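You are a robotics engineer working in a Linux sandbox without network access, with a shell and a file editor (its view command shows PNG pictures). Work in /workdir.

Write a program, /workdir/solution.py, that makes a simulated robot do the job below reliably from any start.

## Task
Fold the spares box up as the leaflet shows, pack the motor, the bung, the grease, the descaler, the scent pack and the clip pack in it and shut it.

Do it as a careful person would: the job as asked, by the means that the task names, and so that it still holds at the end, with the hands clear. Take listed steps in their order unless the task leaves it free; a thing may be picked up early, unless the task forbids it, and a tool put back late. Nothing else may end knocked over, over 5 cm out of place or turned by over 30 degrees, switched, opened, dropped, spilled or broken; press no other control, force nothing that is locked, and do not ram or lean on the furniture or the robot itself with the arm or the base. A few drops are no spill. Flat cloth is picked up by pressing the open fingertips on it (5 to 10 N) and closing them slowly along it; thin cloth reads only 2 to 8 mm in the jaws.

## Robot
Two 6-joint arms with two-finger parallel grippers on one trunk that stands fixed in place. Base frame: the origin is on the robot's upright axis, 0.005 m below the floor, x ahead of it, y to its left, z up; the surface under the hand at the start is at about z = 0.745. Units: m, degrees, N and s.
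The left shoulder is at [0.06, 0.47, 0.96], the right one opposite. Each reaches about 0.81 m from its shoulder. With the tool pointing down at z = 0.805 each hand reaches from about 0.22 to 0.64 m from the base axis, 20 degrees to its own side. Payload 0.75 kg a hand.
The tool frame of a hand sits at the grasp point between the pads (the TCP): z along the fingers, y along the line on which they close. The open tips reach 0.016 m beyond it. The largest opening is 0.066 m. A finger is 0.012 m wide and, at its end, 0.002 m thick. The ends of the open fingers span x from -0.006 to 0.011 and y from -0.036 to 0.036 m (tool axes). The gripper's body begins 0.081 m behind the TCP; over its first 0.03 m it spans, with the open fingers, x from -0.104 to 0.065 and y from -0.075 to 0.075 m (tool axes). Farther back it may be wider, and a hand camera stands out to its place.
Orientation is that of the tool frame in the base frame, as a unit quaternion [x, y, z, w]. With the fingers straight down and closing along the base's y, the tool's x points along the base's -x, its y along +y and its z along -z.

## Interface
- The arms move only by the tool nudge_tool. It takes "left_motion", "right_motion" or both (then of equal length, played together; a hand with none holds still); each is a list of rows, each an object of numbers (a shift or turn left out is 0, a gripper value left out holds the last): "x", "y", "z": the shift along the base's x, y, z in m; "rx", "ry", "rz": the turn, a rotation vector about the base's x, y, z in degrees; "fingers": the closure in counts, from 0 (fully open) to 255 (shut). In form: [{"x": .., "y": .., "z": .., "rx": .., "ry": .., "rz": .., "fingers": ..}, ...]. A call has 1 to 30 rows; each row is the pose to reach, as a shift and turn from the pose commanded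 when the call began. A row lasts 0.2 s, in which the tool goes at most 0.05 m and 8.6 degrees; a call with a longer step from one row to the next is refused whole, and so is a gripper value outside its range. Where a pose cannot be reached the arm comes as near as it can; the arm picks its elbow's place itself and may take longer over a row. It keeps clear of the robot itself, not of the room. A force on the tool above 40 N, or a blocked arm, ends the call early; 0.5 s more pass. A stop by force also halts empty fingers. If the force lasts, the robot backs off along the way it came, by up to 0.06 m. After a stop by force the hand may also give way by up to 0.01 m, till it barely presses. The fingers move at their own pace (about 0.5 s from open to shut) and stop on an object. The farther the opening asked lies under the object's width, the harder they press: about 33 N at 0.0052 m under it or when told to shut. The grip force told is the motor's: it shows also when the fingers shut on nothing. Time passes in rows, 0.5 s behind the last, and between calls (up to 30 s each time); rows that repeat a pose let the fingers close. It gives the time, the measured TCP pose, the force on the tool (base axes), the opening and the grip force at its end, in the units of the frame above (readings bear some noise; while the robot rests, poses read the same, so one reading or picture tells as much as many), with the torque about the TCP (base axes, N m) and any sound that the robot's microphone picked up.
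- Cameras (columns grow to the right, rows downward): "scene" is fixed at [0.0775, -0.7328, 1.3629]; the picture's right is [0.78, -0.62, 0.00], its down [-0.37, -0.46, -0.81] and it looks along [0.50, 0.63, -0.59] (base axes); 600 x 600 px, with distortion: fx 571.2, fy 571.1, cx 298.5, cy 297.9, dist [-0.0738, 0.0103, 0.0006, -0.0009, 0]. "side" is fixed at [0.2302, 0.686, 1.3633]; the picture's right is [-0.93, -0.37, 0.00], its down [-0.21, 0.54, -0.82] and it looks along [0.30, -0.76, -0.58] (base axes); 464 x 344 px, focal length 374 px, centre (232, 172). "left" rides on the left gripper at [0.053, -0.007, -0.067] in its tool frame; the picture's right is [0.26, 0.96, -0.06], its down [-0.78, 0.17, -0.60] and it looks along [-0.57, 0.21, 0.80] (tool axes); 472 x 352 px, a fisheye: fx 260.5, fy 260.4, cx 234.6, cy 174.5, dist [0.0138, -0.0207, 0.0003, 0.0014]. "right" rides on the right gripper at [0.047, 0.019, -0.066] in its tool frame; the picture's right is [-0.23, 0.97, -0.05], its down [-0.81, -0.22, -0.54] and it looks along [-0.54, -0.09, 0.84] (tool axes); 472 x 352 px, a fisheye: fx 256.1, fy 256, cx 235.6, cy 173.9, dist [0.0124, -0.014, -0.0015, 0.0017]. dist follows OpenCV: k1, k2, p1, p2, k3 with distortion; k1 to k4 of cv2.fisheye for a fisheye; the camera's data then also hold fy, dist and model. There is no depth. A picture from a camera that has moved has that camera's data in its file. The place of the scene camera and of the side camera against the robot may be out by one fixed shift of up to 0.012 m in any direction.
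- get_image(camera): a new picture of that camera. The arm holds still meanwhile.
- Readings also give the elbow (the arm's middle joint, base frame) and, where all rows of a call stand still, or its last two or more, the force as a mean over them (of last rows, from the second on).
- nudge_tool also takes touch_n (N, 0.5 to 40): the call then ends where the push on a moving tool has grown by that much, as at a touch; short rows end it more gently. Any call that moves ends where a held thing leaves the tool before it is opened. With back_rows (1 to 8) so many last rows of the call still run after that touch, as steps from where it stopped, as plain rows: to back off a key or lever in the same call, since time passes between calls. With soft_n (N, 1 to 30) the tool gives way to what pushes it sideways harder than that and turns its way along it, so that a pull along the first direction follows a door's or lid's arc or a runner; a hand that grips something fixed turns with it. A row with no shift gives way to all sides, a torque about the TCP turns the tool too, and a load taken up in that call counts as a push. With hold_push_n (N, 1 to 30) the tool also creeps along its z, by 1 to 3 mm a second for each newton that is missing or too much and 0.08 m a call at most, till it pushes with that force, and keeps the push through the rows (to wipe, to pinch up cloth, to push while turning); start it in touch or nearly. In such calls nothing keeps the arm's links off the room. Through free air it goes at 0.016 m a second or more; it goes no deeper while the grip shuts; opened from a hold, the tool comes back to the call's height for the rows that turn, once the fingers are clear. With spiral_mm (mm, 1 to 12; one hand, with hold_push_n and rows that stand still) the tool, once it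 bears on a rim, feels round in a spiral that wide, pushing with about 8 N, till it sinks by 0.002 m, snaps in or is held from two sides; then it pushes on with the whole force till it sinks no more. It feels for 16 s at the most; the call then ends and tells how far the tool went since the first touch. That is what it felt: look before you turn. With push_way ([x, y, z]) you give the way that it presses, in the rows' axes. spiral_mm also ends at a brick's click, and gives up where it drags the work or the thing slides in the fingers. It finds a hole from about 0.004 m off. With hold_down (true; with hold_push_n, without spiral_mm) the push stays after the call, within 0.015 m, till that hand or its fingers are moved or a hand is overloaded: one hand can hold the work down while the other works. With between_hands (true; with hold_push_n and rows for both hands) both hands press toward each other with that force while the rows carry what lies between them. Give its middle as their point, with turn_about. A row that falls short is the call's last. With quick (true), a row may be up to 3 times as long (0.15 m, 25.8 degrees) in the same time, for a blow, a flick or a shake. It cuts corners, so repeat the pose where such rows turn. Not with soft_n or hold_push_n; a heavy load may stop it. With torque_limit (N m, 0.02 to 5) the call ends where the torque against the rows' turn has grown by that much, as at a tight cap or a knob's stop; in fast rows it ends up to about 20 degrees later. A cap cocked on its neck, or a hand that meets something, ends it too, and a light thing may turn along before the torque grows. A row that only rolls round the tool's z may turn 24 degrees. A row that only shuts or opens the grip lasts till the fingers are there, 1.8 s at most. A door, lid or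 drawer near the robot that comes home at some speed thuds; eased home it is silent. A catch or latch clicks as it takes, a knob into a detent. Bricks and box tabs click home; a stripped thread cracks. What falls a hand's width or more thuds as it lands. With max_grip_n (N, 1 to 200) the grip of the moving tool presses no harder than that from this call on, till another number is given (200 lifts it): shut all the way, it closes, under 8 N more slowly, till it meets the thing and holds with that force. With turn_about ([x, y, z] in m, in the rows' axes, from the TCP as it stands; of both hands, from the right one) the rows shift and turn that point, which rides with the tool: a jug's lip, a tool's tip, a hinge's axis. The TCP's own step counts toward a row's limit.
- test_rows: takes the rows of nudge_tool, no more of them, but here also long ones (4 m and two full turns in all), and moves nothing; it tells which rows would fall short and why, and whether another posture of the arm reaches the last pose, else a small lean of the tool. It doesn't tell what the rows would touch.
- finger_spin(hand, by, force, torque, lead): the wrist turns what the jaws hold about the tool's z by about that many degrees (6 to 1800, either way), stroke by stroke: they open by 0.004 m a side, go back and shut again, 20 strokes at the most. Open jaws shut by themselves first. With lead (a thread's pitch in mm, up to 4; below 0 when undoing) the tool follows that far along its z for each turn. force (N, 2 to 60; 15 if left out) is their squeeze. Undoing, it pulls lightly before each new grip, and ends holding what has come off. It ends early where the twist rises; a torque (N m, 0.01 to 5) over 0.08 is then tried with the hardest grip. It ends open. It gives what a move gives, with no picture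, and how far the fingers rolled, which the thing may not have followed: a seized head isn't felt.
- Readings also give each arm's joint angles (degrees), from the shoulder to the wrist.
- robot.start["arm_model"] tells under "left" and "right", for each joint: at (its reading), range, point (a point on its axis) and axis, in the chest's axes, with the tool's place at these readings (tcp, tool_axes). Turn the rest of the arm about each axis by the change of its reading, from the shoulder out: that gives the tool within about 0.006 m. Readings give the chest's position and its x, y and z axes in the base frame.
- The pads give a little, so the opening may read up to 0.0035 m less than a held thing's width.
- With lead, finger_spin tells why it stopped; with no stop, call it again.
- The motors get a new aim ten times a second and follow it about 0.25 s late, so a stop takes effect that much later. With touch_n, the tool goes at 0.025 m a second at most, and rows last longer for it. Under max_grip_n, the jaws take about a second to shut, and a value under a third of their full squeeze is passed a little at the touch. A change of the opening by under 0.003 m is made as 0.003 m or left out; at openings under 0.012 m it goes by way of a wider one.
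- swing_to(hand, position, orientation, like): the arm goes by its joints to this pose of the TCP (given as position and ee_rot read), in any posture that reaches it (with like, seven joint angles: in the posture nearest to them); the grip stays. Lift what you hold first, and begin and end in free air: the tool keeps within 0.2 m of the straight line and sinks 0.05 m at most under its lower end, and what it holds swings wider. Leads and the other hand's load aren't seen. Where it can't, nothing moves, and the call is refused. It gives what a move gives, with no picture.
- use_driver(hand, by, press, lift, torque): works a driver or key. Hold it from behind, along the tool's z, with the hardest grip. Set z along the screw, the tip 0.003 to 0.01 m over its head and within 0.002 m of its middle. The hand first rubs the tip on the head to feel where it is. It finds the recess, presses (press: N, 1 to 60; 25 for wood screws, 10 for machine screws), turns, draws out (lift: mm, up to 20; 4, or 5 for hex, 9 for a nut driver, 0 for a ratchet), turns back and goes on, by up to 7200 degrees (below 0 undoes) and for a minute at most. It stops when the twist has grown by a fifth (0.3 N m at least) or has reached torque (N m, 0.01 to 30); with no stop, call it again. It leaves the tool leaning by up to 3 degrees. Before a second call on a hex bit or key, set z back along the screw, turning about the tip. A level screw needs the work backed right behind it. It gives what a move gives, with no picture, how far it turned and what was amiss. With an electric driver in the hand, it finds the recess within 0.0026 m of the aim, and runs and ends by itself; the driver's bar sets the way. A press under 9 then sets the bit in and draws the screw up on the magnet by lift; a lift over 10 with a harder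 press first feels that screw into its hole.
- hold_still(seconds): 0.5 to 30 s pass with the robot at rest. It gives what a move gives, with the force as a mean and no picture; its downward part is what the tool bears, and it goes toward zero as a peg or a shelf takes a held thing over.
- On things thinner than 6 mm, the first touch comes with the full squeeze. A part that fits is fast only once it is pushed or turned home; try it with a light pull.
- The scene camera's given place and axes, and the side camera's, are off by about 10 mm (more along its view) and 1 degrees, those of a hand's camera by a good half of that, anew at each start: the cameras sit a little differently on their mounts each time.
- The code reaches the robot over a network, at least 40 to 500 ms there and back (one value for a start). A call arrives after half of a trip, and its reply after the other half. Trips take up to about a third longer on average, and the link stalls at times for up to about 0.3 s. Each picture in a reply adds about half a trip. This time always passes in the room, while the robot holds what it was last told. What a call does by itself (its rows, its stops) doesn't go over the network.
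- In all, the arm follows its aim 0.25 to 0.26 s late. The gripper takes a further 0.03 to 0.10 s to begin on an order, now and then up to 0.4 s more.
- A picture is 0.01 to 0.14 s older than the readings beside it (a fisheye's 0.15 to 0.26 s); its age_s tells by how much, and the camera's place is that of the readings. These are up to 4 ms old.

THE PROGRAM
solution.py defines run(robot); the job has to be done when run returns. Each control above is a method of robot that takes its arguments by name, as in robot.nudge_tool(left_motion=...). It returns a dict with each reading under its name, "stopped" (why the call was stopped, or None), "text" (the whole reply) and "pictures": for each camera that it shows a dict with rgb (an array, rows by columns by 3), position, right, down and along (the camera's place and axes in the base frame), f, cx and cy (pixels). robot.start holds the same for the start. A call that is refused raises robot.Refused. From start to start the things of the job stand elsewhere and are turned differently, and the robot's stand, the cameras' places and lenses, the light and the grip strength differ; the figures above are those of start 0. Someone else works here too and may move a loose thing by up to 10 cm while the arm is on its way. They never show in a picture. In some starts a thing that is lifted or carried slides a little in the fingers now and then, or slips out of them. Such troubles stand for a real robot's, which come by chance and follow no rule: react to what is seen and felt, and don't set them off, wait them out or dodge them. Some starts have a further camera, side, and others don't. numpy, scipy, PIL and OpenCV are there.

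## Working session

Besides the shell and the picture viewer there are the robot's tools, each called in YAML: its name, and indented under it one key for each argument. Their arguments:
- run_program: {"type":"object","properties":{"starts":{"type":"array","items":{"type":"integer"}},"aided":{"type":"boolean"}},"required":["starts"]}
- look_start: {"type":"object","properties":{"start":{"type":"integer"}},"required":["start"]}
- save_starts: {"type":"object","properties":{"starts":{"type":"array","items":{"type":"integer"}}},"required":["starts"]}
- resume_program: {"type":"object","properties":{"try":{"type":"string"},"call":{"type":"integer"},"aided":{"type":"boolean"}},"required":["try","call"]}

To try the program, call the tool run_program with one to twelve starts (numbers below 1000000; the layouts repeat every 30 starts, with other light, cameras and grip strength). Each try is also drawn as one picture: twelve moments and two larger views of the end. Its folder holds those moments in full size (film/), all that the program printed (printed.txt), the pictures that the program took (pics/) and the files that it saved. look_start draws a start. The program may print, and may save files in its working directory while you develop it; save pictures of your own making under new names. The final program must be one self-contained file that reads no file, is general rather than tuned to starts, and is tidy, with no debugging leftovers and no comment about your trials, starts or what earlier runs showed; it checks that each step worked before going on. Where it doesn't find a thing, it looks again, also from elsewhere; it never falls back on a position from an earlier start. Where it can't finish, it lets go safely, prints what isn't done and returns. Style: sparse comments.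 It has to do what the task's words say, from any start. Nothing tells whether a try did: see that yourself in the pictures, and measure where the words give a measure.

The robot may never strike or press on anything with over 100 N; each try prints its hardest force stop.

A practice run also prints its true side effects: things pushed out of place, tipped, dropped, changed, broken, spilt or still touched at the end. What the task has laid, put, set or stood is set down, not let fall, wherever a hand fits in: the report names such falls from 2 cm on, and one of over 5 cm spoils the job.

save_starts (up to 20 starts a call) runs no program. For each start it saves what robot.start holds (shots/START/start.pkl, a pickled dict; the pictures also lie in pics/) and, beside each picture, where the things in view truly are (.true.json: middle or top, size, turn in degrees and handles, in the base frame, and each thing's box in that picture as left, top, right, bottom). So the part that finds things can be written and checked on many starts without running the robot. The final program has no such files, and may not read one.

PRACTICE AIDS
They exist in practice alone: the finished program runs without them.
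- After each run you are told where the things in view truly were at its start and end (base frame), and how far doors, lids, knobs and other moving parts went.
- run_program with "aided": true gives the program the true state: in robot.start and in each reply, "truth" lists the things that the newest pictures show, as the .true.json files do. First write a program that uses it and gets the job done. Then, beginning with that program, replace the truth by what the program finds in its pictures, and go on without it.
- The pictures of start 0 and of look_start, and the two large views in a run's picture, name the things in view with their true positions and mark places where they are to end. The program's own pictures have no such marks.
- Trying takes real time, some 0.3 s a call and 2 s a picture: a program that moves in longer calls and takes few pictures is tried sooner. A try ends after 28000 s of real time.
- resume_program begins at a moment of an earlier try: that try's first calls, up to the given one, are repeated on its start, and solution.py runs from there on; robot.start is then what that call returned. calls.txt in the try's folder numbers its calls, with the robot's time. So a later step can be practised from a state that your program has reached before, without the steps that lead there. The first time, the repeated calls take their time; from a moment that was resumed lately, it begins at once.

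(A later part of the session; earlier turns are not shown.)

run_program:
  starts: [16,11]
  aided: true

```text
start 16: the program ran to its end; ended at 334 s after 194 calls; force stops 8, the hardest at 52 N; side effects: none; picture: runs/061_start16/film.png
truly, at the start (base frame, m): spares box middle [0.354, 0.079, 0.734], turned -12.0 degrees; motor middle [0.562, 0.438, 0.747], turned 141.0 degrees; spares box inside top [0.354, 0.081, 0.735], turned -12.0 degrees; bung middle [0.403, -0.223, 0.743], turned -148.0 degrees; grease middle [0.581, 0.317, 0.743], turned -135.0 degrees; descaler middle [0.299, -0.186, 0.744], turned -169.0 degrees; scent pack middle [0.301, 0.476, 0.744], turned 167.0 degrees; clip pack middle [0.515, -0.169, 0.741], turned 87.0 degrees; spares box inner wall middle [0.32, -0.082, 0.734], turned to -0.0 degrees (shut 90.0, open 0.0); spares box wall top middle [0.326, -0.054, 0.734], turned to -0.0 degrees (shut 90.0, open 0.0); spares box front wall middle [0.332, -0.026, 0.734], turned to -0.0 degrees (shut 90.0, open 0.0); spares box left front ear middle [0.217, -0.002, 0.734], turned to -0.0 degrees (shut 90.0, open 0.0); spares box lid middle [0.396, 0.284, 0.734], turned to 0.0 degrees (shut 90.0, open 0.0); spares box lid flap middle [0.416, 0.379, 0.734], turned to 0.0 degrees (shut 90.0, open 0.0); spares box right front ear middle [0.447, -0.05, 0.734], turned to -0.0 degrees (shut 90.0, open 0.0); spares box left side middle [0.239, 0.103, 0.734], turned to 0.0 degrees (shut 90.0, open 0.0)
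truly, at the end (base frame, m): spares box middle [0.354, 0.079, 0.734], turned -12.0 degrees; motor middle [0.562, 0.438, 0.747], turned 141.0 degrees; spares box inside top [0.354, 0.081, 0.735], turned -12.0 degrees; bung middle [0.486, -0.537, 0.743], turned -157.0 degrees; grease middle [0.477, 0.52, 0.743], turned -129.0 degrees; descaler middle [0.483, -0.432, 0.744], turned -174.0 degrees; scent pack middle [0.301, 0.476, 0.744], turned 167.0 degrees; clip pack middle [0.471, -0.326, 0.741], turned 19.0 degrees; spares box left lid wing middle [0.293, 0.309, 0.734], turned to 0.0 degrees (shut 90.0, open 0.0); spares box lid flap middle [0.416, 0.379, 0.734], turned to 0.0 degrees (shut 90.0, open 0.0); spares box lid middle [0.396, 0.284, 0.734], turned to 0.0 degrees (shut 90.0, open 0.0); spares box left back ear middle [0.261, 0.207, 0.734], turned to 0.0 degrees (shut 90.0, open 0.0); spares box back wall middle [0.376, 0.184, 0.734], turned to -0.0 degrees (shut 90.0, open 0.0); spares box right lid wing middle [0.501, 0.265, 0.734], turned to 0.0 degrees (shut 90.0, open 0.0); spares box left side middle [0.239, 0.103, 0.734], turned to 0.0 degrees (shut 90.0, open 0.0); spares box right back ear middle [0.49, 0.16, 0.734], turned to 0.0 degrees (shut 90.0, open 0.0)
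truly, parts that move: spares box inner wall turns from 90 (shut) to 0 (open) degrees: -0 at the start, -0 to -0 on the way, -0 at the end; spares box wall top turns from 90 (shut) to 0 (open) degrees: -0 at the start, -0 to -0 on the way, -0 at the end; spares box front wall turns from 90 (shut) to 0 (open) degrees: -0 at the start, -0 to -0 on the way, -0 at the end; spares box left front ear turns from 90 (shut) to 0 (open) degrees: -0 at the start, -0 to -0 on the way, -0 at the end; spares box lid turns from 90 (shut) to 0 (open) degrees: 0 at the start, 0 to 0 on the way, 0 at the end; spares box lid flap turns from 90 (shut) to 0 (open) degrees: 0 at the start, 0 to 0 on the way, 0 at the end; spares box right front ear turns from 90 (shut) to 0 (open) degrees: -0 at the start, -0 to -0 on the way, -0 at the end; spares box left side turns from 90 (shut) to 0 (open) degrees: 0 at the start, 0 to 0 on the way, 0 at the end
#0 start  [349 79 -12]
#64 set_aside grease L-0.0 [349 79 -12]
#82 set_aside clip pack R-0.0 [349 79 -12]
#101 set_aside descaler R-0.0 [349 79 -12]
#119 set_aside bung R-0.0 [349 79 -12]
#137 push_blank  L-0.2 [349 79 -12]
placing the blank: stopped in row 4 (left hand): the force on the tool passed its limit at 50 N (the readings are from after the stop); the commanded pose is now the measured one
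#145 push_blank  L-0.2 [349 79 -12]
placing the blank: stopped in row 4 (left hand): the force on the tool passed its limit at 50 N (the readings are from after the stop); the commanded pose is now the measured one
#152 push_blank  L-0.2 [349 79 -12]
placing the blank: stopped in row 4 (left hand): the force on the tool passed its limit at 51 N (the readings are from after the stop); the commanded pose is now the measured one
#159 push_blank  L-0.2 [349 79 -12]
placing the blank: stopped in row 4 (left hand): the force on the tool passed its limit at 51 N (the readings are from after the stop); the commanded pose is now the measured one
#166 push_blank  L-0.2 [349 79 -12]
placing the blank: stopped in row 4 (left hand): the force on the tool passed its limit at 49 N (the readings are from after the stop); the commanded pose is now the measured one
#173 push_blank  L-0.2 [349 79 -12]
placing the blank: stopped in row 4 (left hand): the force on the tool passed its limit at 48 N (the readings are from after the stop); the commanded pose is now the measured one
#180 push_blank  L-0.2 [349 79 -12]
placing the blank: stopped in row 4 (left hand): the force on the tool passed its limit at 50 N (the readings are from after the stop); the commanded pose is now the measured one
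#187 push_blank  L-0.2 [349 79 -12]
placing the blank: stopped in row 4 (left hand): the force on the tool passed its limit at 52 N (the readings are from after the stop); the commanded pose is now the measured one
end call 194 sim 334.3
  File "solution.py", line 2502, in go
    try: job.work()
  File "solution.py", line 2338, in work
    raise Trouble("it did not work after several tries")
devstate.Trouble: it did not work after several tries

real time 242

start 11: the program ran to its end; ended at 725 s after 330 calls; force stops 0; side effects: spares is still touched; picture: runs/061_start11/film.png
truly, at the start (base frame, m): spares box middle [0.45, 0.072, 0.732], turned -29.0 degrees; motor middle [0.271, -0.252, 0.745], turned 78.0 degrees; spares box inside top [0.451, 0.073, 0.733], turned -29.0 degrees; bung middle [0.67, 0.401, 0.741], turned -159.0 degrees; grease middle [0.531, -0.258, 0.742], turned 2.0 degrees; descaler middle [0.526, 0.452, 0.742], turned -75.0 degrees; scent pack middle [0.31, -0.363, 0.743], turned 109.0 degrees; clip pack middle [0.4, 0.356, 0.74], turned -57.0 degrees; spares box left lid wing middle [0.46, 0.309, 0.732], turned to 0.0 degrees (shut 90.0, open 0.0); spares box lid middle [0.551, 0.255, 0.732], turned to 0.0 degrees (shut 90.0, open 0.0); spares box left back ear middle [0.399, 0.222, 0.732], turned to 0.0 degrees (shut 90.0, open 0.0); spares box lid flap middle [0.598, 0.34, 0.732], turned to 0.0 degrees (shut 90.0, open 0.0); spares box back wall middle [0.502, 0.166, 0.732], turned to -0.0 degrees (shut 90.0, open 0.0); spares box right lid wing middle [0.646, 0.206, 0.732], turned to 0.0 degrees (shut 90.0, open 0.0); spares box inner wall middle [0.371, -0.073, 0.732], turned to -0.0 degrees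 (shut 90.0, open 0.0); spares box left side middle [0.348, 0.128, 0.732], turned to 0.0 degrees (shut 90.0, open 0.0)
truly, at the end (base frame, m): spares box middle [0.411, 0.011, 0.732], turned 2.0 degrees; motor middle [0.437, -0.311, 0.745], turned 101.0 degrees; spares box inside top [0.411, 0.013, 0.733], turned 2.0 degrees; bung middle [0.67, 0.401, 0.741], turned -159.0 degrees; grease middle [0.531, -0.258, 0.742], turned 2.0 degrees; descaler middle [0.526, 0.452, 0.742], turned -75.0 degrees; scent pack middle [0.31, -0.363, 0.743], turned 109.0 degrees; clip pack middle [0.483, 0.57, 0.74], turned -168.0 degrees; spares box back wall middle [0.408, 0.118, 0.732], turned to 0.0 degrees (shut 90.0, open 0.0); spares box left side middle [0.301, 0.007, 0.749], turned to 41.6 degrees (shut 90.0, open 0.0); spares box right side middle [0.527, 0.014, 0.741], turned to 21.3 degrees (shut 90.0, open 0.0); spares box front wall middle [0.415, -0.096, 0.732], turned to 0.0 degrees (shut 90.0, open 0.0); spares box left back ear middle [0.298, 0.114, 0.749], turned to 0.0 degrees (shut 90.0, open 0.0); spares box right back ear middle [0.523, 0.121, 0.741], turned to 0.0 degrees (shut 90.0, open 0.0); spares box left front ear middle [0.307, -0.1, 0.752], turned to 7.8 degrees (shut 90.0, open 0.0); spares box wall top middle [0.416, -0.125, 0.732], turned to -0.0 degrees (shut 90.0, open 0.0)
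truly, parts that move: spares box left lid wing turns from 90 (shut) to 0 (open) degrees: 0 at the start, 0 to 0 on the way, 0 at the end; spares box lid turns from 90 (shut) to 0 (open) degrees: 0 at the start, 0 to 0 on the way, 0 at the end; spares box left back ear turns from 90 (shut) to 0 (open) degrees: 0 at the start, 0 to 0 on the way, 0 at the end; spares box lid flap turns from 90 (shut) to 0 (open) degrees: 0 at the start, 0 to 0 on the way, -0 at the end; spares box back wall turns from 90 (shut) to 0 (open) degrees: -0 at the start, -0 to -0 on the way, 0 at the end; spares box right lid wing turns from 90 (shut) to 0 (open) degrees: 0 at the start, 0 to 0 on the way, 0 at the end; spares box inner wall turns from 90 (shut) to 0 (open) degrees: -0 at the start, -0 to -0 on the way, -0 at the end; spares box left side turns from 90 (shut) to 0 (open) degrees: 0 at the start, 0 to 73.6 on the way, 41.6 at the end
#0 start  [447 70 -29]
#62 set_aside clip pack L-0.0 [447 70 -29]
making room: stopped in row 4 (left hand): the held thing left the tool; the commanded pose is now the measured one
#74 set_aside motor R-0.0 [447 70 -29]
#92 set_aside clip pack L-0.0 [447 70 -29]
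#111 push_blank  L-0.2 [420 7 -20]
#124 push_blank  L-0.5 [393 -2 -4]
#137 push_blank  R-0.2 [395 -2 -4]
#151 lift_side 1 L-0.7 R-0.0 [394 -2 -4] FE+=13(0)
#177 lift_side 1 R-0.8 [394 -2 -4] S+=21 FE+=9
#189 lift_side -1 R-0.0 [394 -2 -4]
#203 lift_side -1 R-0.0 [394 -2 -4]
#217 lift_side -1 R-0.0 [394 -2 -4] FE-=9
#231 lift_side -1 R-0.5 [394 -2 -4] S-=20
#243 draw_side S- R-0.4 [398 1 -2] S-=38
#254 draw_side S- R-0.3 [402 4 -1]
#265 draw_side S- R-0.3 [403 5 0] S-=41
#276 draw_side S- R-0.2 [404 5 0]
#287 draw_side S- R-0.2 [405 6 0]
#297 draw_side S- R-0.2 [406 7 1]
#308 draw_side S- R-0.2 [408 8 1]
#319 draw_side S- R-0.2 [408 9 2]
end call 330 sim 723.5
  File "solution.py", line 2502, in go
    try: job.work()
  File "solution.py", line 2338, in work
    raise Trouble("it did not work after several tries")
devstate.Trouble: it did not work after several tries

real time 673
```

```bash
cd /workdir && cat src/a_geom.py src/c_box.py src/d_arms.py
```

```text
import re
from collections import Counter

import cv2
import numpy as np
from scipy import ndimage
from scipy.optimize import least_squares, linear_sum_assignment
from scipy.spatial.transform import Rotation

MM = 0.001
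EX, EY, EZ = np.eye(3)


def unit(v):
    v = np.asarray(v, float)
    return v / np.maximum(np.linalg.norm(v, axis=-1, keepdims=True), 1e-12)


def rot(axis, degrees):
    return cv2.Rodrigues(unit(axis) * np.radians(degrees))[0]


def rotvec(R):
    return Rotation.from_matrix(R).as_rotvec()


def turned(axis, radians):
    """Rotations about a coordinate axis (0, 1 or 2), for any array of angles."""
    i, j = (axis + 1) % 3, (axis + 2) % 3
    R = np.zeros(np.shape(radians) + (3, 3))
    R[..., axis, axis] = 1
    R[..., i, i] = R[..., j, j] = np.cos(radians)
    R[..., j, i] = np.sin(radians)
    R[..., i, j] = -R[..., j, i]
    return R


def frame(R=None, p=(0, 0, 0)):
    R = np.eye(3) if R is None else R
    T = np.zeros(np.broadcast_shapes(R.shape[:-2], np.shape(p)[:-1]) + (4, 4))
    T[..., :3, :3], T[..., :3, 3], T[..., 3, 3] = R, p, 1
    return T


def twist(v):
    return frame(cv2.Rodrigues(np.asarray(v[3:6], float))[0], v[:3])


def inv(T):
    R = np.swapaxes(T[..., :3, :3], -1, -2)
    return frame(R, -(R @ T[..., :3, 3:])[..., 0])


def apply(T, points):
    points = np.asarray(points, float)
    shift = T[..., None, :3, 3] if T.ndim > 2 and points.ndim > 1 else T[..., :3, 3]
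    return points @ np.swapaxes(T[..., :3, :3], -1, -2) + shift


def hinge(point, axis, degrees):
    R = rot(axis, degrees)
    return frame(R, point - R @ point)


def shift(way):
    return frame(None, way)


def flat(x, y, z, degrees):
    return frame(turned(2, np.radians(degrees)), np.stack(np.broadcast_arrays(x, y, z), -1))


def heading(T):
    return np.degrees(np.arctan2(T[..., 1, 0], T[..., 0, 0]))


class Picture:
    """An image with its lens model and the camera pose that came with it."""

    def __init__(self, data):
        self.rgb = np.ascontiguousarray(data["rgb"], np.uint8)
        self.h, self.w = self.rgb.shape[:2]
        self.f = np.array([data["f"], data.get("fy", data["f"])], float)
        self.c = np.array([data["cx"], data["cy"]], float)
        self.fisheye = data.get("model") == "fisheye"
        self.k = np.zeros(5)
        if data.get("dist") is not None:
            self.k[:len(data["dist"])] = data["dist"]
        u, _, vt = np.linalg.svd(np.column_stack([data["right"], data["down"], data["along"]]))
        self.pose = frame(u @ vt, data["position"])

    def _distort(self, xy):
        k1, k2, p1, p2, k3 = self.k
        x, y = xy[..., 0], xy[..., 1]
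        r2 = np.minimum(x * x + y * y, 2.0)
        g = 1 + r2 * (k1 + r2 * (k2 + r2 * k3))
        return np.stack([x * g + 2 * p1 * x * y + p2 * (r2 + 2 * x * x),
                         y * g + p1 * (r2 + 2 * y * y) + 2 * p2 * x * y], -1)

    def _bend(self, t):
        k, t2 = self.k, np.minimum(t * t, 2.0)
        return 1 + t2 * (k[0] + t2 * (k[1] + t2 * (k[2] + t2 * k[3])))

    def pixels(self, local):
        """Pixels of points given in the camera's own frame."""
        if self.fisheye:
            r = np.maximum(np.hypot(local[..., 0], local[..., 1]), 1e-9)
            t = np.arctan2(r, local[..., 2])
            xy = local[..., :2] * (t * self._bend(t) / r)[..., None]
        else:
            xy = self._distort(local[..., :2] / np.maximum(local[..., 2:], 1e-3))
        return xy * self.f + self.c

    def rays(self, uv):
        """Unit rays of pixels in the camera's own frame."""
        xy = (np.asarray(uv, float) - self.c) / self.f
        if self.fisheye:
            r = np.maximum(np.hypot(xy[..., 0], xy[..., 1]), 1e-9)
            t = r
            for _ in range(6):
                t = r / self._bend(t)
            return np.concatenate([xy * (np.sin(t) / r)[..., None], np.cos(t)[..., None]], -1)
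        g = xy
        for _ in range(8):
            g = g + xy - self._distort(g)
        return unit(np.concatenate([g, np.ones_like(g[..., :1])], -1))

    def project(self, points, pose=None):
        return self.pixels(apply(inv(self.pose if pose is None else pose), points))

    def inside(self, uv, margin=2):
        return ((uv[..., 0] >= margin) & (uv[..., 0] <= self.w - 1 - margin)
                & (uv[..., 1] >= margin) & (uv[..., 1] <= self.h - 1 - margin))


def sample(image, uv):
    uv = np.asarray(uv, np.float32)
    grid = uv if uv.ndim == 3 else uv.reshape(-1, 1, 2)
    out = cv2.remap(image, grid[..., 0], grid[..., 1], cv2.INTER_LINEAR, borderMode=cv2.BORDER_CONSTANT)
    return out.reshape(uv.shape[:-1] + image.shape[2:])


def blur(image, sigma):
    return cv2.GaussianBlur(np.asarray(image, np.float32), (0, 0), sigma)


def grown(mask, steps):
    """The mask enlarged by so many pixels, or shrunk for a negative number."""
    kernel = cv2.getStructuringElement(cv2.MORPH_ELLIPSE, (2 * abs(steps) + 1,) * 2)
    return (cv2.dilate if steps > 0 else cv2.erode)(mask.astype(np.uint8), kernel) > 0


def patches(mask, least):
    """The connected parts of a mask that have at least so many pixels."""
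    labels, _ = ndimage.label(mask)
    return (np.bincount(labels.ravel()) >= least)[labels] & mask


def hull_mask(shape, pixels):
    hull = cv2.convexHull(np.round(np.asarray(pixels) * 16).astype(np.int32))
    return cv2.fillConvexPoly(np.zeros(shape, np.uint8), hull, 1, shift=4) > 0


class Grid:
    """Square cells on a part of the table; columns run along x, rows along y."""

    def __init__(self, low, high, cell):
        self.low, self.cell = np.array(low, float), cell
        self.xy = np.stack(np.meshgrid(*(np.arange(a, b, cell) for a, b in zip(low, high))), -1)
        self.shape = self.xy.shape[:2]

    def points(self, z):
        return np.insert(self.xy, 2, z, 2)

    def pixels(self, points):
        return (np.asarray(points)[..., :2] - self.low) / self.cell

    def read(self, image, points):
        i = np.clip(np.round(self.pixels(points)).astype(int), 0, np.array(self.shape[::-1]) - 1)
        return image[i[..., 1], i[..., 0]]
# Box frame: origin in the middle of the bottom panel, y toward the lid, z up; lengths in mm.
HALF_CARD = 1.6


def _mirrored(half):
    return half + [(-x, y) for x, y in reversed(half)]


def _panels():
    """name: (parent, point on the crease, axis of folding, outline in the flat blank)."""
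    panels = {
        "bottom": (None, (0, 0), EX, _mirrored([(91.6, -81.6), (91.6, 81.6)])),
        "front": ("bottom", (0, -81.6), -EX, _mirrored([(93.2, -132.6), (93.2, -81.6)])),
        "rim": ("front", (0, -132.6), -EX, _mirrored([(89.3, -139.2), (89.3, -132.6)])),
        "inner": ("rim", (0, -139.2), -EX,
                  _mirrored([(33, -188.3), (35, -191.4), (66, -191.4), (68, -188.3), (86.6, -188.3), (89.3, -139.2)])),
        "back": ("bottom", (0, 81.6), EX, _mirrored([(91.6, 81.6), (91.6, 132.6)])),
        "lid": ("back", (0, 132.6), EX, _mirrored([(87, 132.6), (87, 285.3)])),
        "flap": ("lid", (0, 285.3), EX, _mirrored([(82, 285.3), (70, 328.8)])),
    }
    for s in (-1, 1):
        def sided(points):
            return [(s * x, y) for x, y in points][::s]
        panels["side", s] = ("bottom", (s * 91.6, 0), -s * EY, sided([(91.6, -78), (143, -78), (143, 78), (91.6, 78)]))
        panels["front ear", s] = (("side", s), (0, -78), -EX,
                                  sided([(95, -137.5), (131.2, -137.5), (141.2, -118), (141.2, -78), (95, -78)]))
        panels["back ear", s] = (("side", s), (0, 78), EX,
                                 sided([(95, 78), (141.2, 78), (141.2, 116.5), (131, 135.8), (95, 135.8)]))
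        panels["wing", s] = ("lid", (s * 87, 0), -s * EY,
                             sided([(87, 137.4), (101.5, 142.7), (113.5, 155.3), (123, 170.8), (130, 187.3),
                                    (130, 262.3), (87, 279.7)]))
    return {name: (parent, np.append(pivot, 0) * MM, axis, np.array(outline, float) * MM)
            for name, (parent, pivot, axis, outline) in panels.items()}


PANELS = _panels()
SLABS = {name: (np.append(outline.min(0), -HALF_CARD * MM), np.append(outline.max(0), HALF_CARD * MM))
         for name, (_, _, _, outline) in PANELS.items()}
CREASES = {name: frame(np.column_stack([np.cross(EZ, axis), EZ, axis]), pivot)
           for name, (_, pivot, axis, _) in PANELS.items()}


def panel_frames(angles):
    frames = {None: np.eye(4)}
    for name, (parent, pivot, axis, _) in PANELS.items():
        frames[name] = frames[parent] @ hinge(pivot, axis, angles.get(name, 0))
    return frames


def within(outline, points):
    x, y = points[..., 0, None], points[..., 1, None]
    a, b = outline, np.roll(outline, -1, 0)
    crossing = (a[:, 1] > y) != (b[:, 1] > y)
    at = a[:, 0] + (y - a[:, 1]) * (b[:, 0] - a[:, 0]) / (b[:, 1] - a[:, 1] + 1e-12)
    return (crossing & (x < at)).sum(-1) % 2 == 1


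def _cut_edges(step=5 * MM):
    """name: points along the panel's cut edges, with their outward normals."""
    edges = {}
    for name, (_, _, _, outline) in PANELS.items():
        points, normals = [], []
        for a, b in zip(outline, np.roll(outline, -1, 0)):
            count = int(np.linalg.norm(b - a) / step)
            normal = unit([b[1] - a[1], a[0] - b[0]])
            for i in range(count):
                p = a + (b - a) * (i + 0.5) / count
                if not any(within(other[3], p + normal * 0.3 * MM) for other in PANELS.values()):
                    points.append([*p, 0])
                    normals.append([*normal, 0])
        edges[name] = np.reshape(points, (-1, 3)), np.reshape(normals, (-1, 3))
    return edges


CUT_EDGES = _cut_edges()


def _blank_outline():
    points = np.vstack([e[0] for e in CUT_EDGES.values()])
    normals = np.vstack([e[1] for e in CUT_EDGES.values()])
    free = ~np.any([within(p[3], points + normals * 6 * MM) for p in PANELS.values()], 0)
    return points[free] + EZ * HALF_CARD * MM, normals[free]


OUTLINE = _blank_outline()
class Trouble(Exception):
    """A step did not work."""


class FellShort(Trouble):
    """An arm could not take a pose."""


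MAX_OPENING = 0.066
TIP = np.array([3, 0, 15]) * MM
NO_LOAD = np.zeros((0, 4))
STIFFNESS = np.array([45, 265, 227, 78, 37, 10.4])
SAG = np.radians([0, 0.168, 0.158, 0.8, 0.7, 0])
FRICTION = np.radians([0.22, 0.1, 0.3, 0.12, 0.06, 0.3])
LOAD_FRICTION = np.radians([0, 0.09, 0.035, 0, 0, 0])


def gravity_torque(hand, q):
    tool, points, axes = chain(hand, q)
    masses = np.array([0, 0.79, 0.32, 0.41, 0.115, 0.6])
    forearm = points[3] - points[2]
    centres = np.array([points[0], points[1] + 0.7 * (points[2] - points[1]), points[2] + 0.35 * forearm,
                        points[2] + 0.84 * forearm, points[3] + 0.047 * axes[5], apply(tool, [-0.015, 0, -0.09])])
    carried = np.cumsum(masses[::-1])[::-1]
    lever = np.cumsum((masses[:, None] * centres)[::-1], 0)[::-1] - carried[:, None] * points
    return 9.81 * (axes[:, 1] * lever[:, 0] - axes[:, 0] * lever[:, 1])


def between(A, B, t):
    turn = cv2.Rodrigues(rotvec(B[:3, :3] @ A[:3, :3].T) * t)[0]
    return frame(turn @ A[:3, :3], A[:3, 3] + t * (B[:3, 3] - A[:3, 3]))


def apart(A, B):
    """Distance in metres and angle in degrees between two poses."""
    cosine = ((A[..., :3, :3] * B[..., :3, :3]).sum((-1, -2)) - 1) / 2
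    return np.linalg.norm(B[..., :3, 3] - A[..., :3, 3], axis=-1), np.degrees(np.arccos(np.clip(cosine, -1, 1)))


class Arm:
    """One arm: its readings, what it was told, and where it truly is."""

    def __init__(self, hand, start):
        self.hand = hand
        self.shoulder = SHOULDER * [1, SIDE[hand], 1]
        self.errors = np.zeros(17)
        self.read(start)
        self.mount = inv(chain(hand, self.q)[0]) @ Picture(start["pictures"][hand]).pose
        self.sag, self.drag = np.ones(6), np.ones(6)
        self.lags = []
        self.load, self.holds = NO_LOAD, None
        self.asked = self.opening
        self.guess_told()

    def guess_told(self):
        """Work out the joints' aims from the motors' torque."""
        self.way, self.push = np.zeros(6), np.zeros(3)
        _, points, axes = chain(self.hand, self.q)
        self.told = self.q - self.lag(self.q, self.way) - np.cross(axes, points[3] - points) @ self.force / STIFFNESS

    def read(self, reading):
        q = joints_of(reading, self.hand)
        T = chain(self.hand, q)[0]
        T[:3, 3] = reading[self.hand + "_position"]
        self.q = np.r_[solve_arm(self.hand, T, q)[0][:3], q[3:]]
        self.opening = reading[self.hand + "_opening"]
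        self.force = np.array(reading.get(self.hand + "_mean force", reading[self.hand + "_force"]))

    def base(self, errors):
        return frame(None, self.shoulder) @ twist(np.append(errors[:5], 0)) @ frame(None, -self.shoulder)

    def tool(self, q=None, errors=None):
        errors = self.errors if errors is None else errors
        return self.base(errors) @ chain(self.hand, (self.q if q is None else q) + errors[5:11])[0]

    def lens(self, errors=None):
        return self.mount @ twist((self.errors if errors is None else errors)[11:])

    def solve(self, T, near=None):
        offsets = self.errors[5:11]
        q, spare = solve_arm(self.hand, inv(self.base(self.errors)) @ T, None if near is None else near + offsets)
        return q - offsets, spare

    def lag(self, q, way):
        """How far the joints stay off their aim when they move that way."""
        load = gravity_torque(self.hand, q)
        return self.sag * SAG * load - way * self.drag * (FRICTION + LOAD_FRICTION * np.abs(load))

    def learn_lag(self, moved):
        load = gravity_torque(self.hand, self.q)
        terms = [SAG * load, -self.way * (FRICTION + LOAD_FRICTION * np.abs(load)), self.q - self.told]
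        self.lags = self.lags[-40:] + [np.array(terms) * moved]
        for j, data in enumerate(np.degrees(self.lags).transpose(2, 0, 1)):
            data = np.vstack([data, [[0.4, 0, 0.4], [0, 0.2, 0.2]]])
            self.sag[j], self.drag[j] = np.clip(np.linalg.lstsq(data[:, :2], data[:, 2], rcond=None)[0], 0, 2.5)

    def route(self, poses, forces, openings, step, turn):
        """Joint angles, pushes and openings along straight lines through the poses."""
        route, loads, A = [self.q], [np.append(self.push, self.asked)], self.tool()
        for B, load in zip(poses, np.column_stack([forces, openings])):
            distance, angle = apart(A, B)
            count = max(1, int(np.ceil(max(distance / step, angle / turn, np.linalg.norm(load - loads[-1]) / 4))))
            loads += list(np.linspace(loads[-1], load, count + 1)[1:])
            for i in range(count):
                route.append(self.solve(between(A, B, (i + 1) / count), route[-1])[0])
            A = B
        return route[1:], np.array(loads)[1:, :3], np.array(loads)[1:, 3]

    def give(self, q, force):
        """How far the aims have to lead the joints for the fingertips to push with that force."""
        tool, points, axes = chain(self.hand, q)
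        return np.cross(axes, apply(tool, TIP) - points) @ force / STIFFNESS

    def bridged(self, aims, openings):
        """(aim, opening) rows, with further ones wherever a step is too long for a row."""
        rows = [(self.told, None)]
        for q, opening in zip(aims, np.broadcast_to(openings, len(aims))):
            distance, angle = apart(chain(self.hand, rows[-1][0])[0], chain(self.hand, q)[0])
            rows += [(a, opening) for a in np.linspace(rows[-1][0], q, int(max(distance / 0.04, angle / 7.5)) + 2)[1:]]
        return rows[1:]

    def rows(self, plan):
        origin, rows = chain(self.hand, self.told)[0], []
        for self.told, opening in plan:
            T = chain(self.hand, self.told)[0]
            values = np.r_[T[:3, 3] - origin[:3, 3], np.degrees(rotvec(T[:3, :3] @ origin[:3, :3].T))]
            rows.append(dict(zip(("x", "y", "z", "rx", "ry", "rz"), values.tolist())))
            if opening is not None:
                self.asked, rows[-1]["fingers"] = float(opening), closure(opening)
        return rows

    def aims(self, route):
        """What the joints have to be told in order to follow the route."""
        aims, at = [], self.q.copy()
        for q in route:
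            moving = np.abs(q - at) > np.radians(0.03)
            self.way = np.where(moving, np.sign(q - at), self.way)
            at = np.where(moving, q, at)
            aims.append(q - self.lag(q, self.way))
        return aims


def closure(opening):
    return float(np.clip(255 * (1 - opening / MAX_OPENING), 0, 255))


class Rig:
    """Both arms and the cameras."""

    def __init__(self, robot):
        self.robot = robot
        self.arms = {hand: Arm(hand, robot.start) for hand in SIDE}
        self.reply = robot.start
        self.clicks = 0

    def other(self, arm):
        return self.arms["left" if arm.hand == "right" else "right"]

    def _note(self, reply):
        self.reply = reply
        self.clicks += str(reply.get("heard")).count("click")
        for arm in self.arms.values():
            arm.read(reply)

    def send(self, aims, openings=None, **options):
        """Play joint aims, {arm: [q, ...]}, and openings, {arm: m or [m, ...]}, as rows."""
        plans = {arm: arm.bridged(qs, (openings or {}).get(arm)) for arm, qs in aims.items()}
        stops = 0
        while plans:
            count = min(30, max(map(len, plans.values())))
            motions = {arm.hand + "_motion": arm.rows((plan + plan[-1:] * count)[:count]) for arm, plan in plans.items()}
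            self._note(self.robot.nudge_tool(**motions, **options))
            why = self.reply["stopped"]
            if not why and "short" in self.reply["text"]:
                for arm in plans:
                    arm.guess_told()
                raise FellShort("a move fell short")
            if not why:
                plans = {arm: plan[count:] for arm, plan in plans.items() if plan[count:]}
                continue
            row, stops = re.search(r"row (\d+)", why), stops + 1
            done = int(row[1]) - 1 if row else count
            pending = [(arm, arm.push, plans.get(arm, [])[done:] or [(arm.told, None)]) for arm in self.arms.values()]
            for arm in self.arms.values():
                arm.guess_told()
            if stops > 5 or "left the tool" not in why or any(len(arm.load) for arm in plans):
                raise Trouble(why)
            for arm, push, plan in pending:
                arm.push, plans[arm] = push, arm.bridged(*zip(*plan))

    def follow(self, arm, poses, forces=np.zeros(3), step=0.01, turn=6, opening=None, rest=1):
        """Go through the poses in straight lines while the fingertips push with the forces."""
        openings = np.broadcast_to(arm.asked if opening is None else opening, len(poses))
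        route, pushes, openings = arm.route(poses, np.broadcast_to(forces, (len(poses), 3)), openings, step, turn)
        aims = [a + arm.give(q, push) for a, q, push in zip(arm.aims(route), route, pushes)]
        self.send({arm: aims + aims[-1:] * rest}, opening is not None and {arm: np.pad(openings, (0, rest), "edge")})
        arm.push = pushes[-1]

    def together(self, moves, count):
        """Move both hands at once: {arm: (poses, force)}, with count rows from each pose to the next."""
        aims = {}
        for arm, (poses, force) in moves.items():
            route = [arm.solve(between(A, B, (i + 1) / count), arm.q)[0] for A, B in zip(poses, poses[1:]) for i in range(count)]
            aims[arm] = [a + arm.give(q, force) for a, q in zip(arm.aims(route), route)]
            arm.push = force
        self.send(aims)

    def reach(self, arm, T, way, most, within=1.2 * MM, tip=TIP, tries=4):
        """Adjust the push along a way until the fingertips are at their place; gives what they stay short by."""
        for _ in range(tries + 1):
            short = (apply(T, tip) - apply(arm.tool(), tip)) @ way
            softness = (apply(arm.tool(arm.q + arm.give(arm.q, way)), TIP) - apply(arm.tool(), TIP)) @ way
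            more = np.clip(np.clip(short / softness, -4, 4), -2 - arm.push @ way, most - arm.push @ way)
            if abs(short) < within or abs(more) < 0.1 or _ == tries:
                return short
            goal = arm.told + arm.give(arm.q, more * way)
            self.send({arm: [(arm.told + goal) / 2, goal, goal]})
            arm.push = arm.push + more * way

    def lean(self, arm, force, firm=1.0):
        """Push on what the fingertips rest against; firm is the share of the joints' friction that is added."""
        lead = arm.give(arm.q, force)
        arm.way = firm * np.clip(lead / np.radians(0.2), -1, 1)
        goal = arm.q - arm.lag(arm.q, arm.way) + lead
        self.send({arm: arm.told + np.outer([0.35, 0.7, 1, 1], goal - arm.told)})
        arm.push = force

    def wait(self, seconds):
        self._note(self.robot.hold_still(seconds=seconds))

    def settle(self, arm, T, within=0.7 * MM, tries=3):
        """Correct a pose in free air."""
        goal = arm.solve(T, arm.q)[0]
        for _ in range(tries):
            if apart(arm.tool(), T)[0] < within:
                break
            miss = goal - arm.q
            way = np.where(np.abs(miss) > np.radians(0.05), np.sign(miss), arm.way)
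            told = np.where(way == arm.way, arm.told + miss, goal - arm.lag(goal, 0.9 * way))
            arm.way = way
            self.send({arm: [told] * 2})

    def fingers(self, arm, opening, **options):
        self.send({arm: [arm.told] * 2}, {arm: [opening]}, **options)

    def look(self, arm):
        picture = Picture(self.robot.get_image(camera=arm.hand)["pictures"][arm.hand])
        picture.q = solve_arm(arm.hand, picture.pose @ inv(arm.mount), arm.q)[0]
        picture.arm, picture.other = arm, (self.other(arm).q, self.other(arm).opening)
        picture.pose = arm.tool(picture.q) @ arm.lens()
        return picture
```

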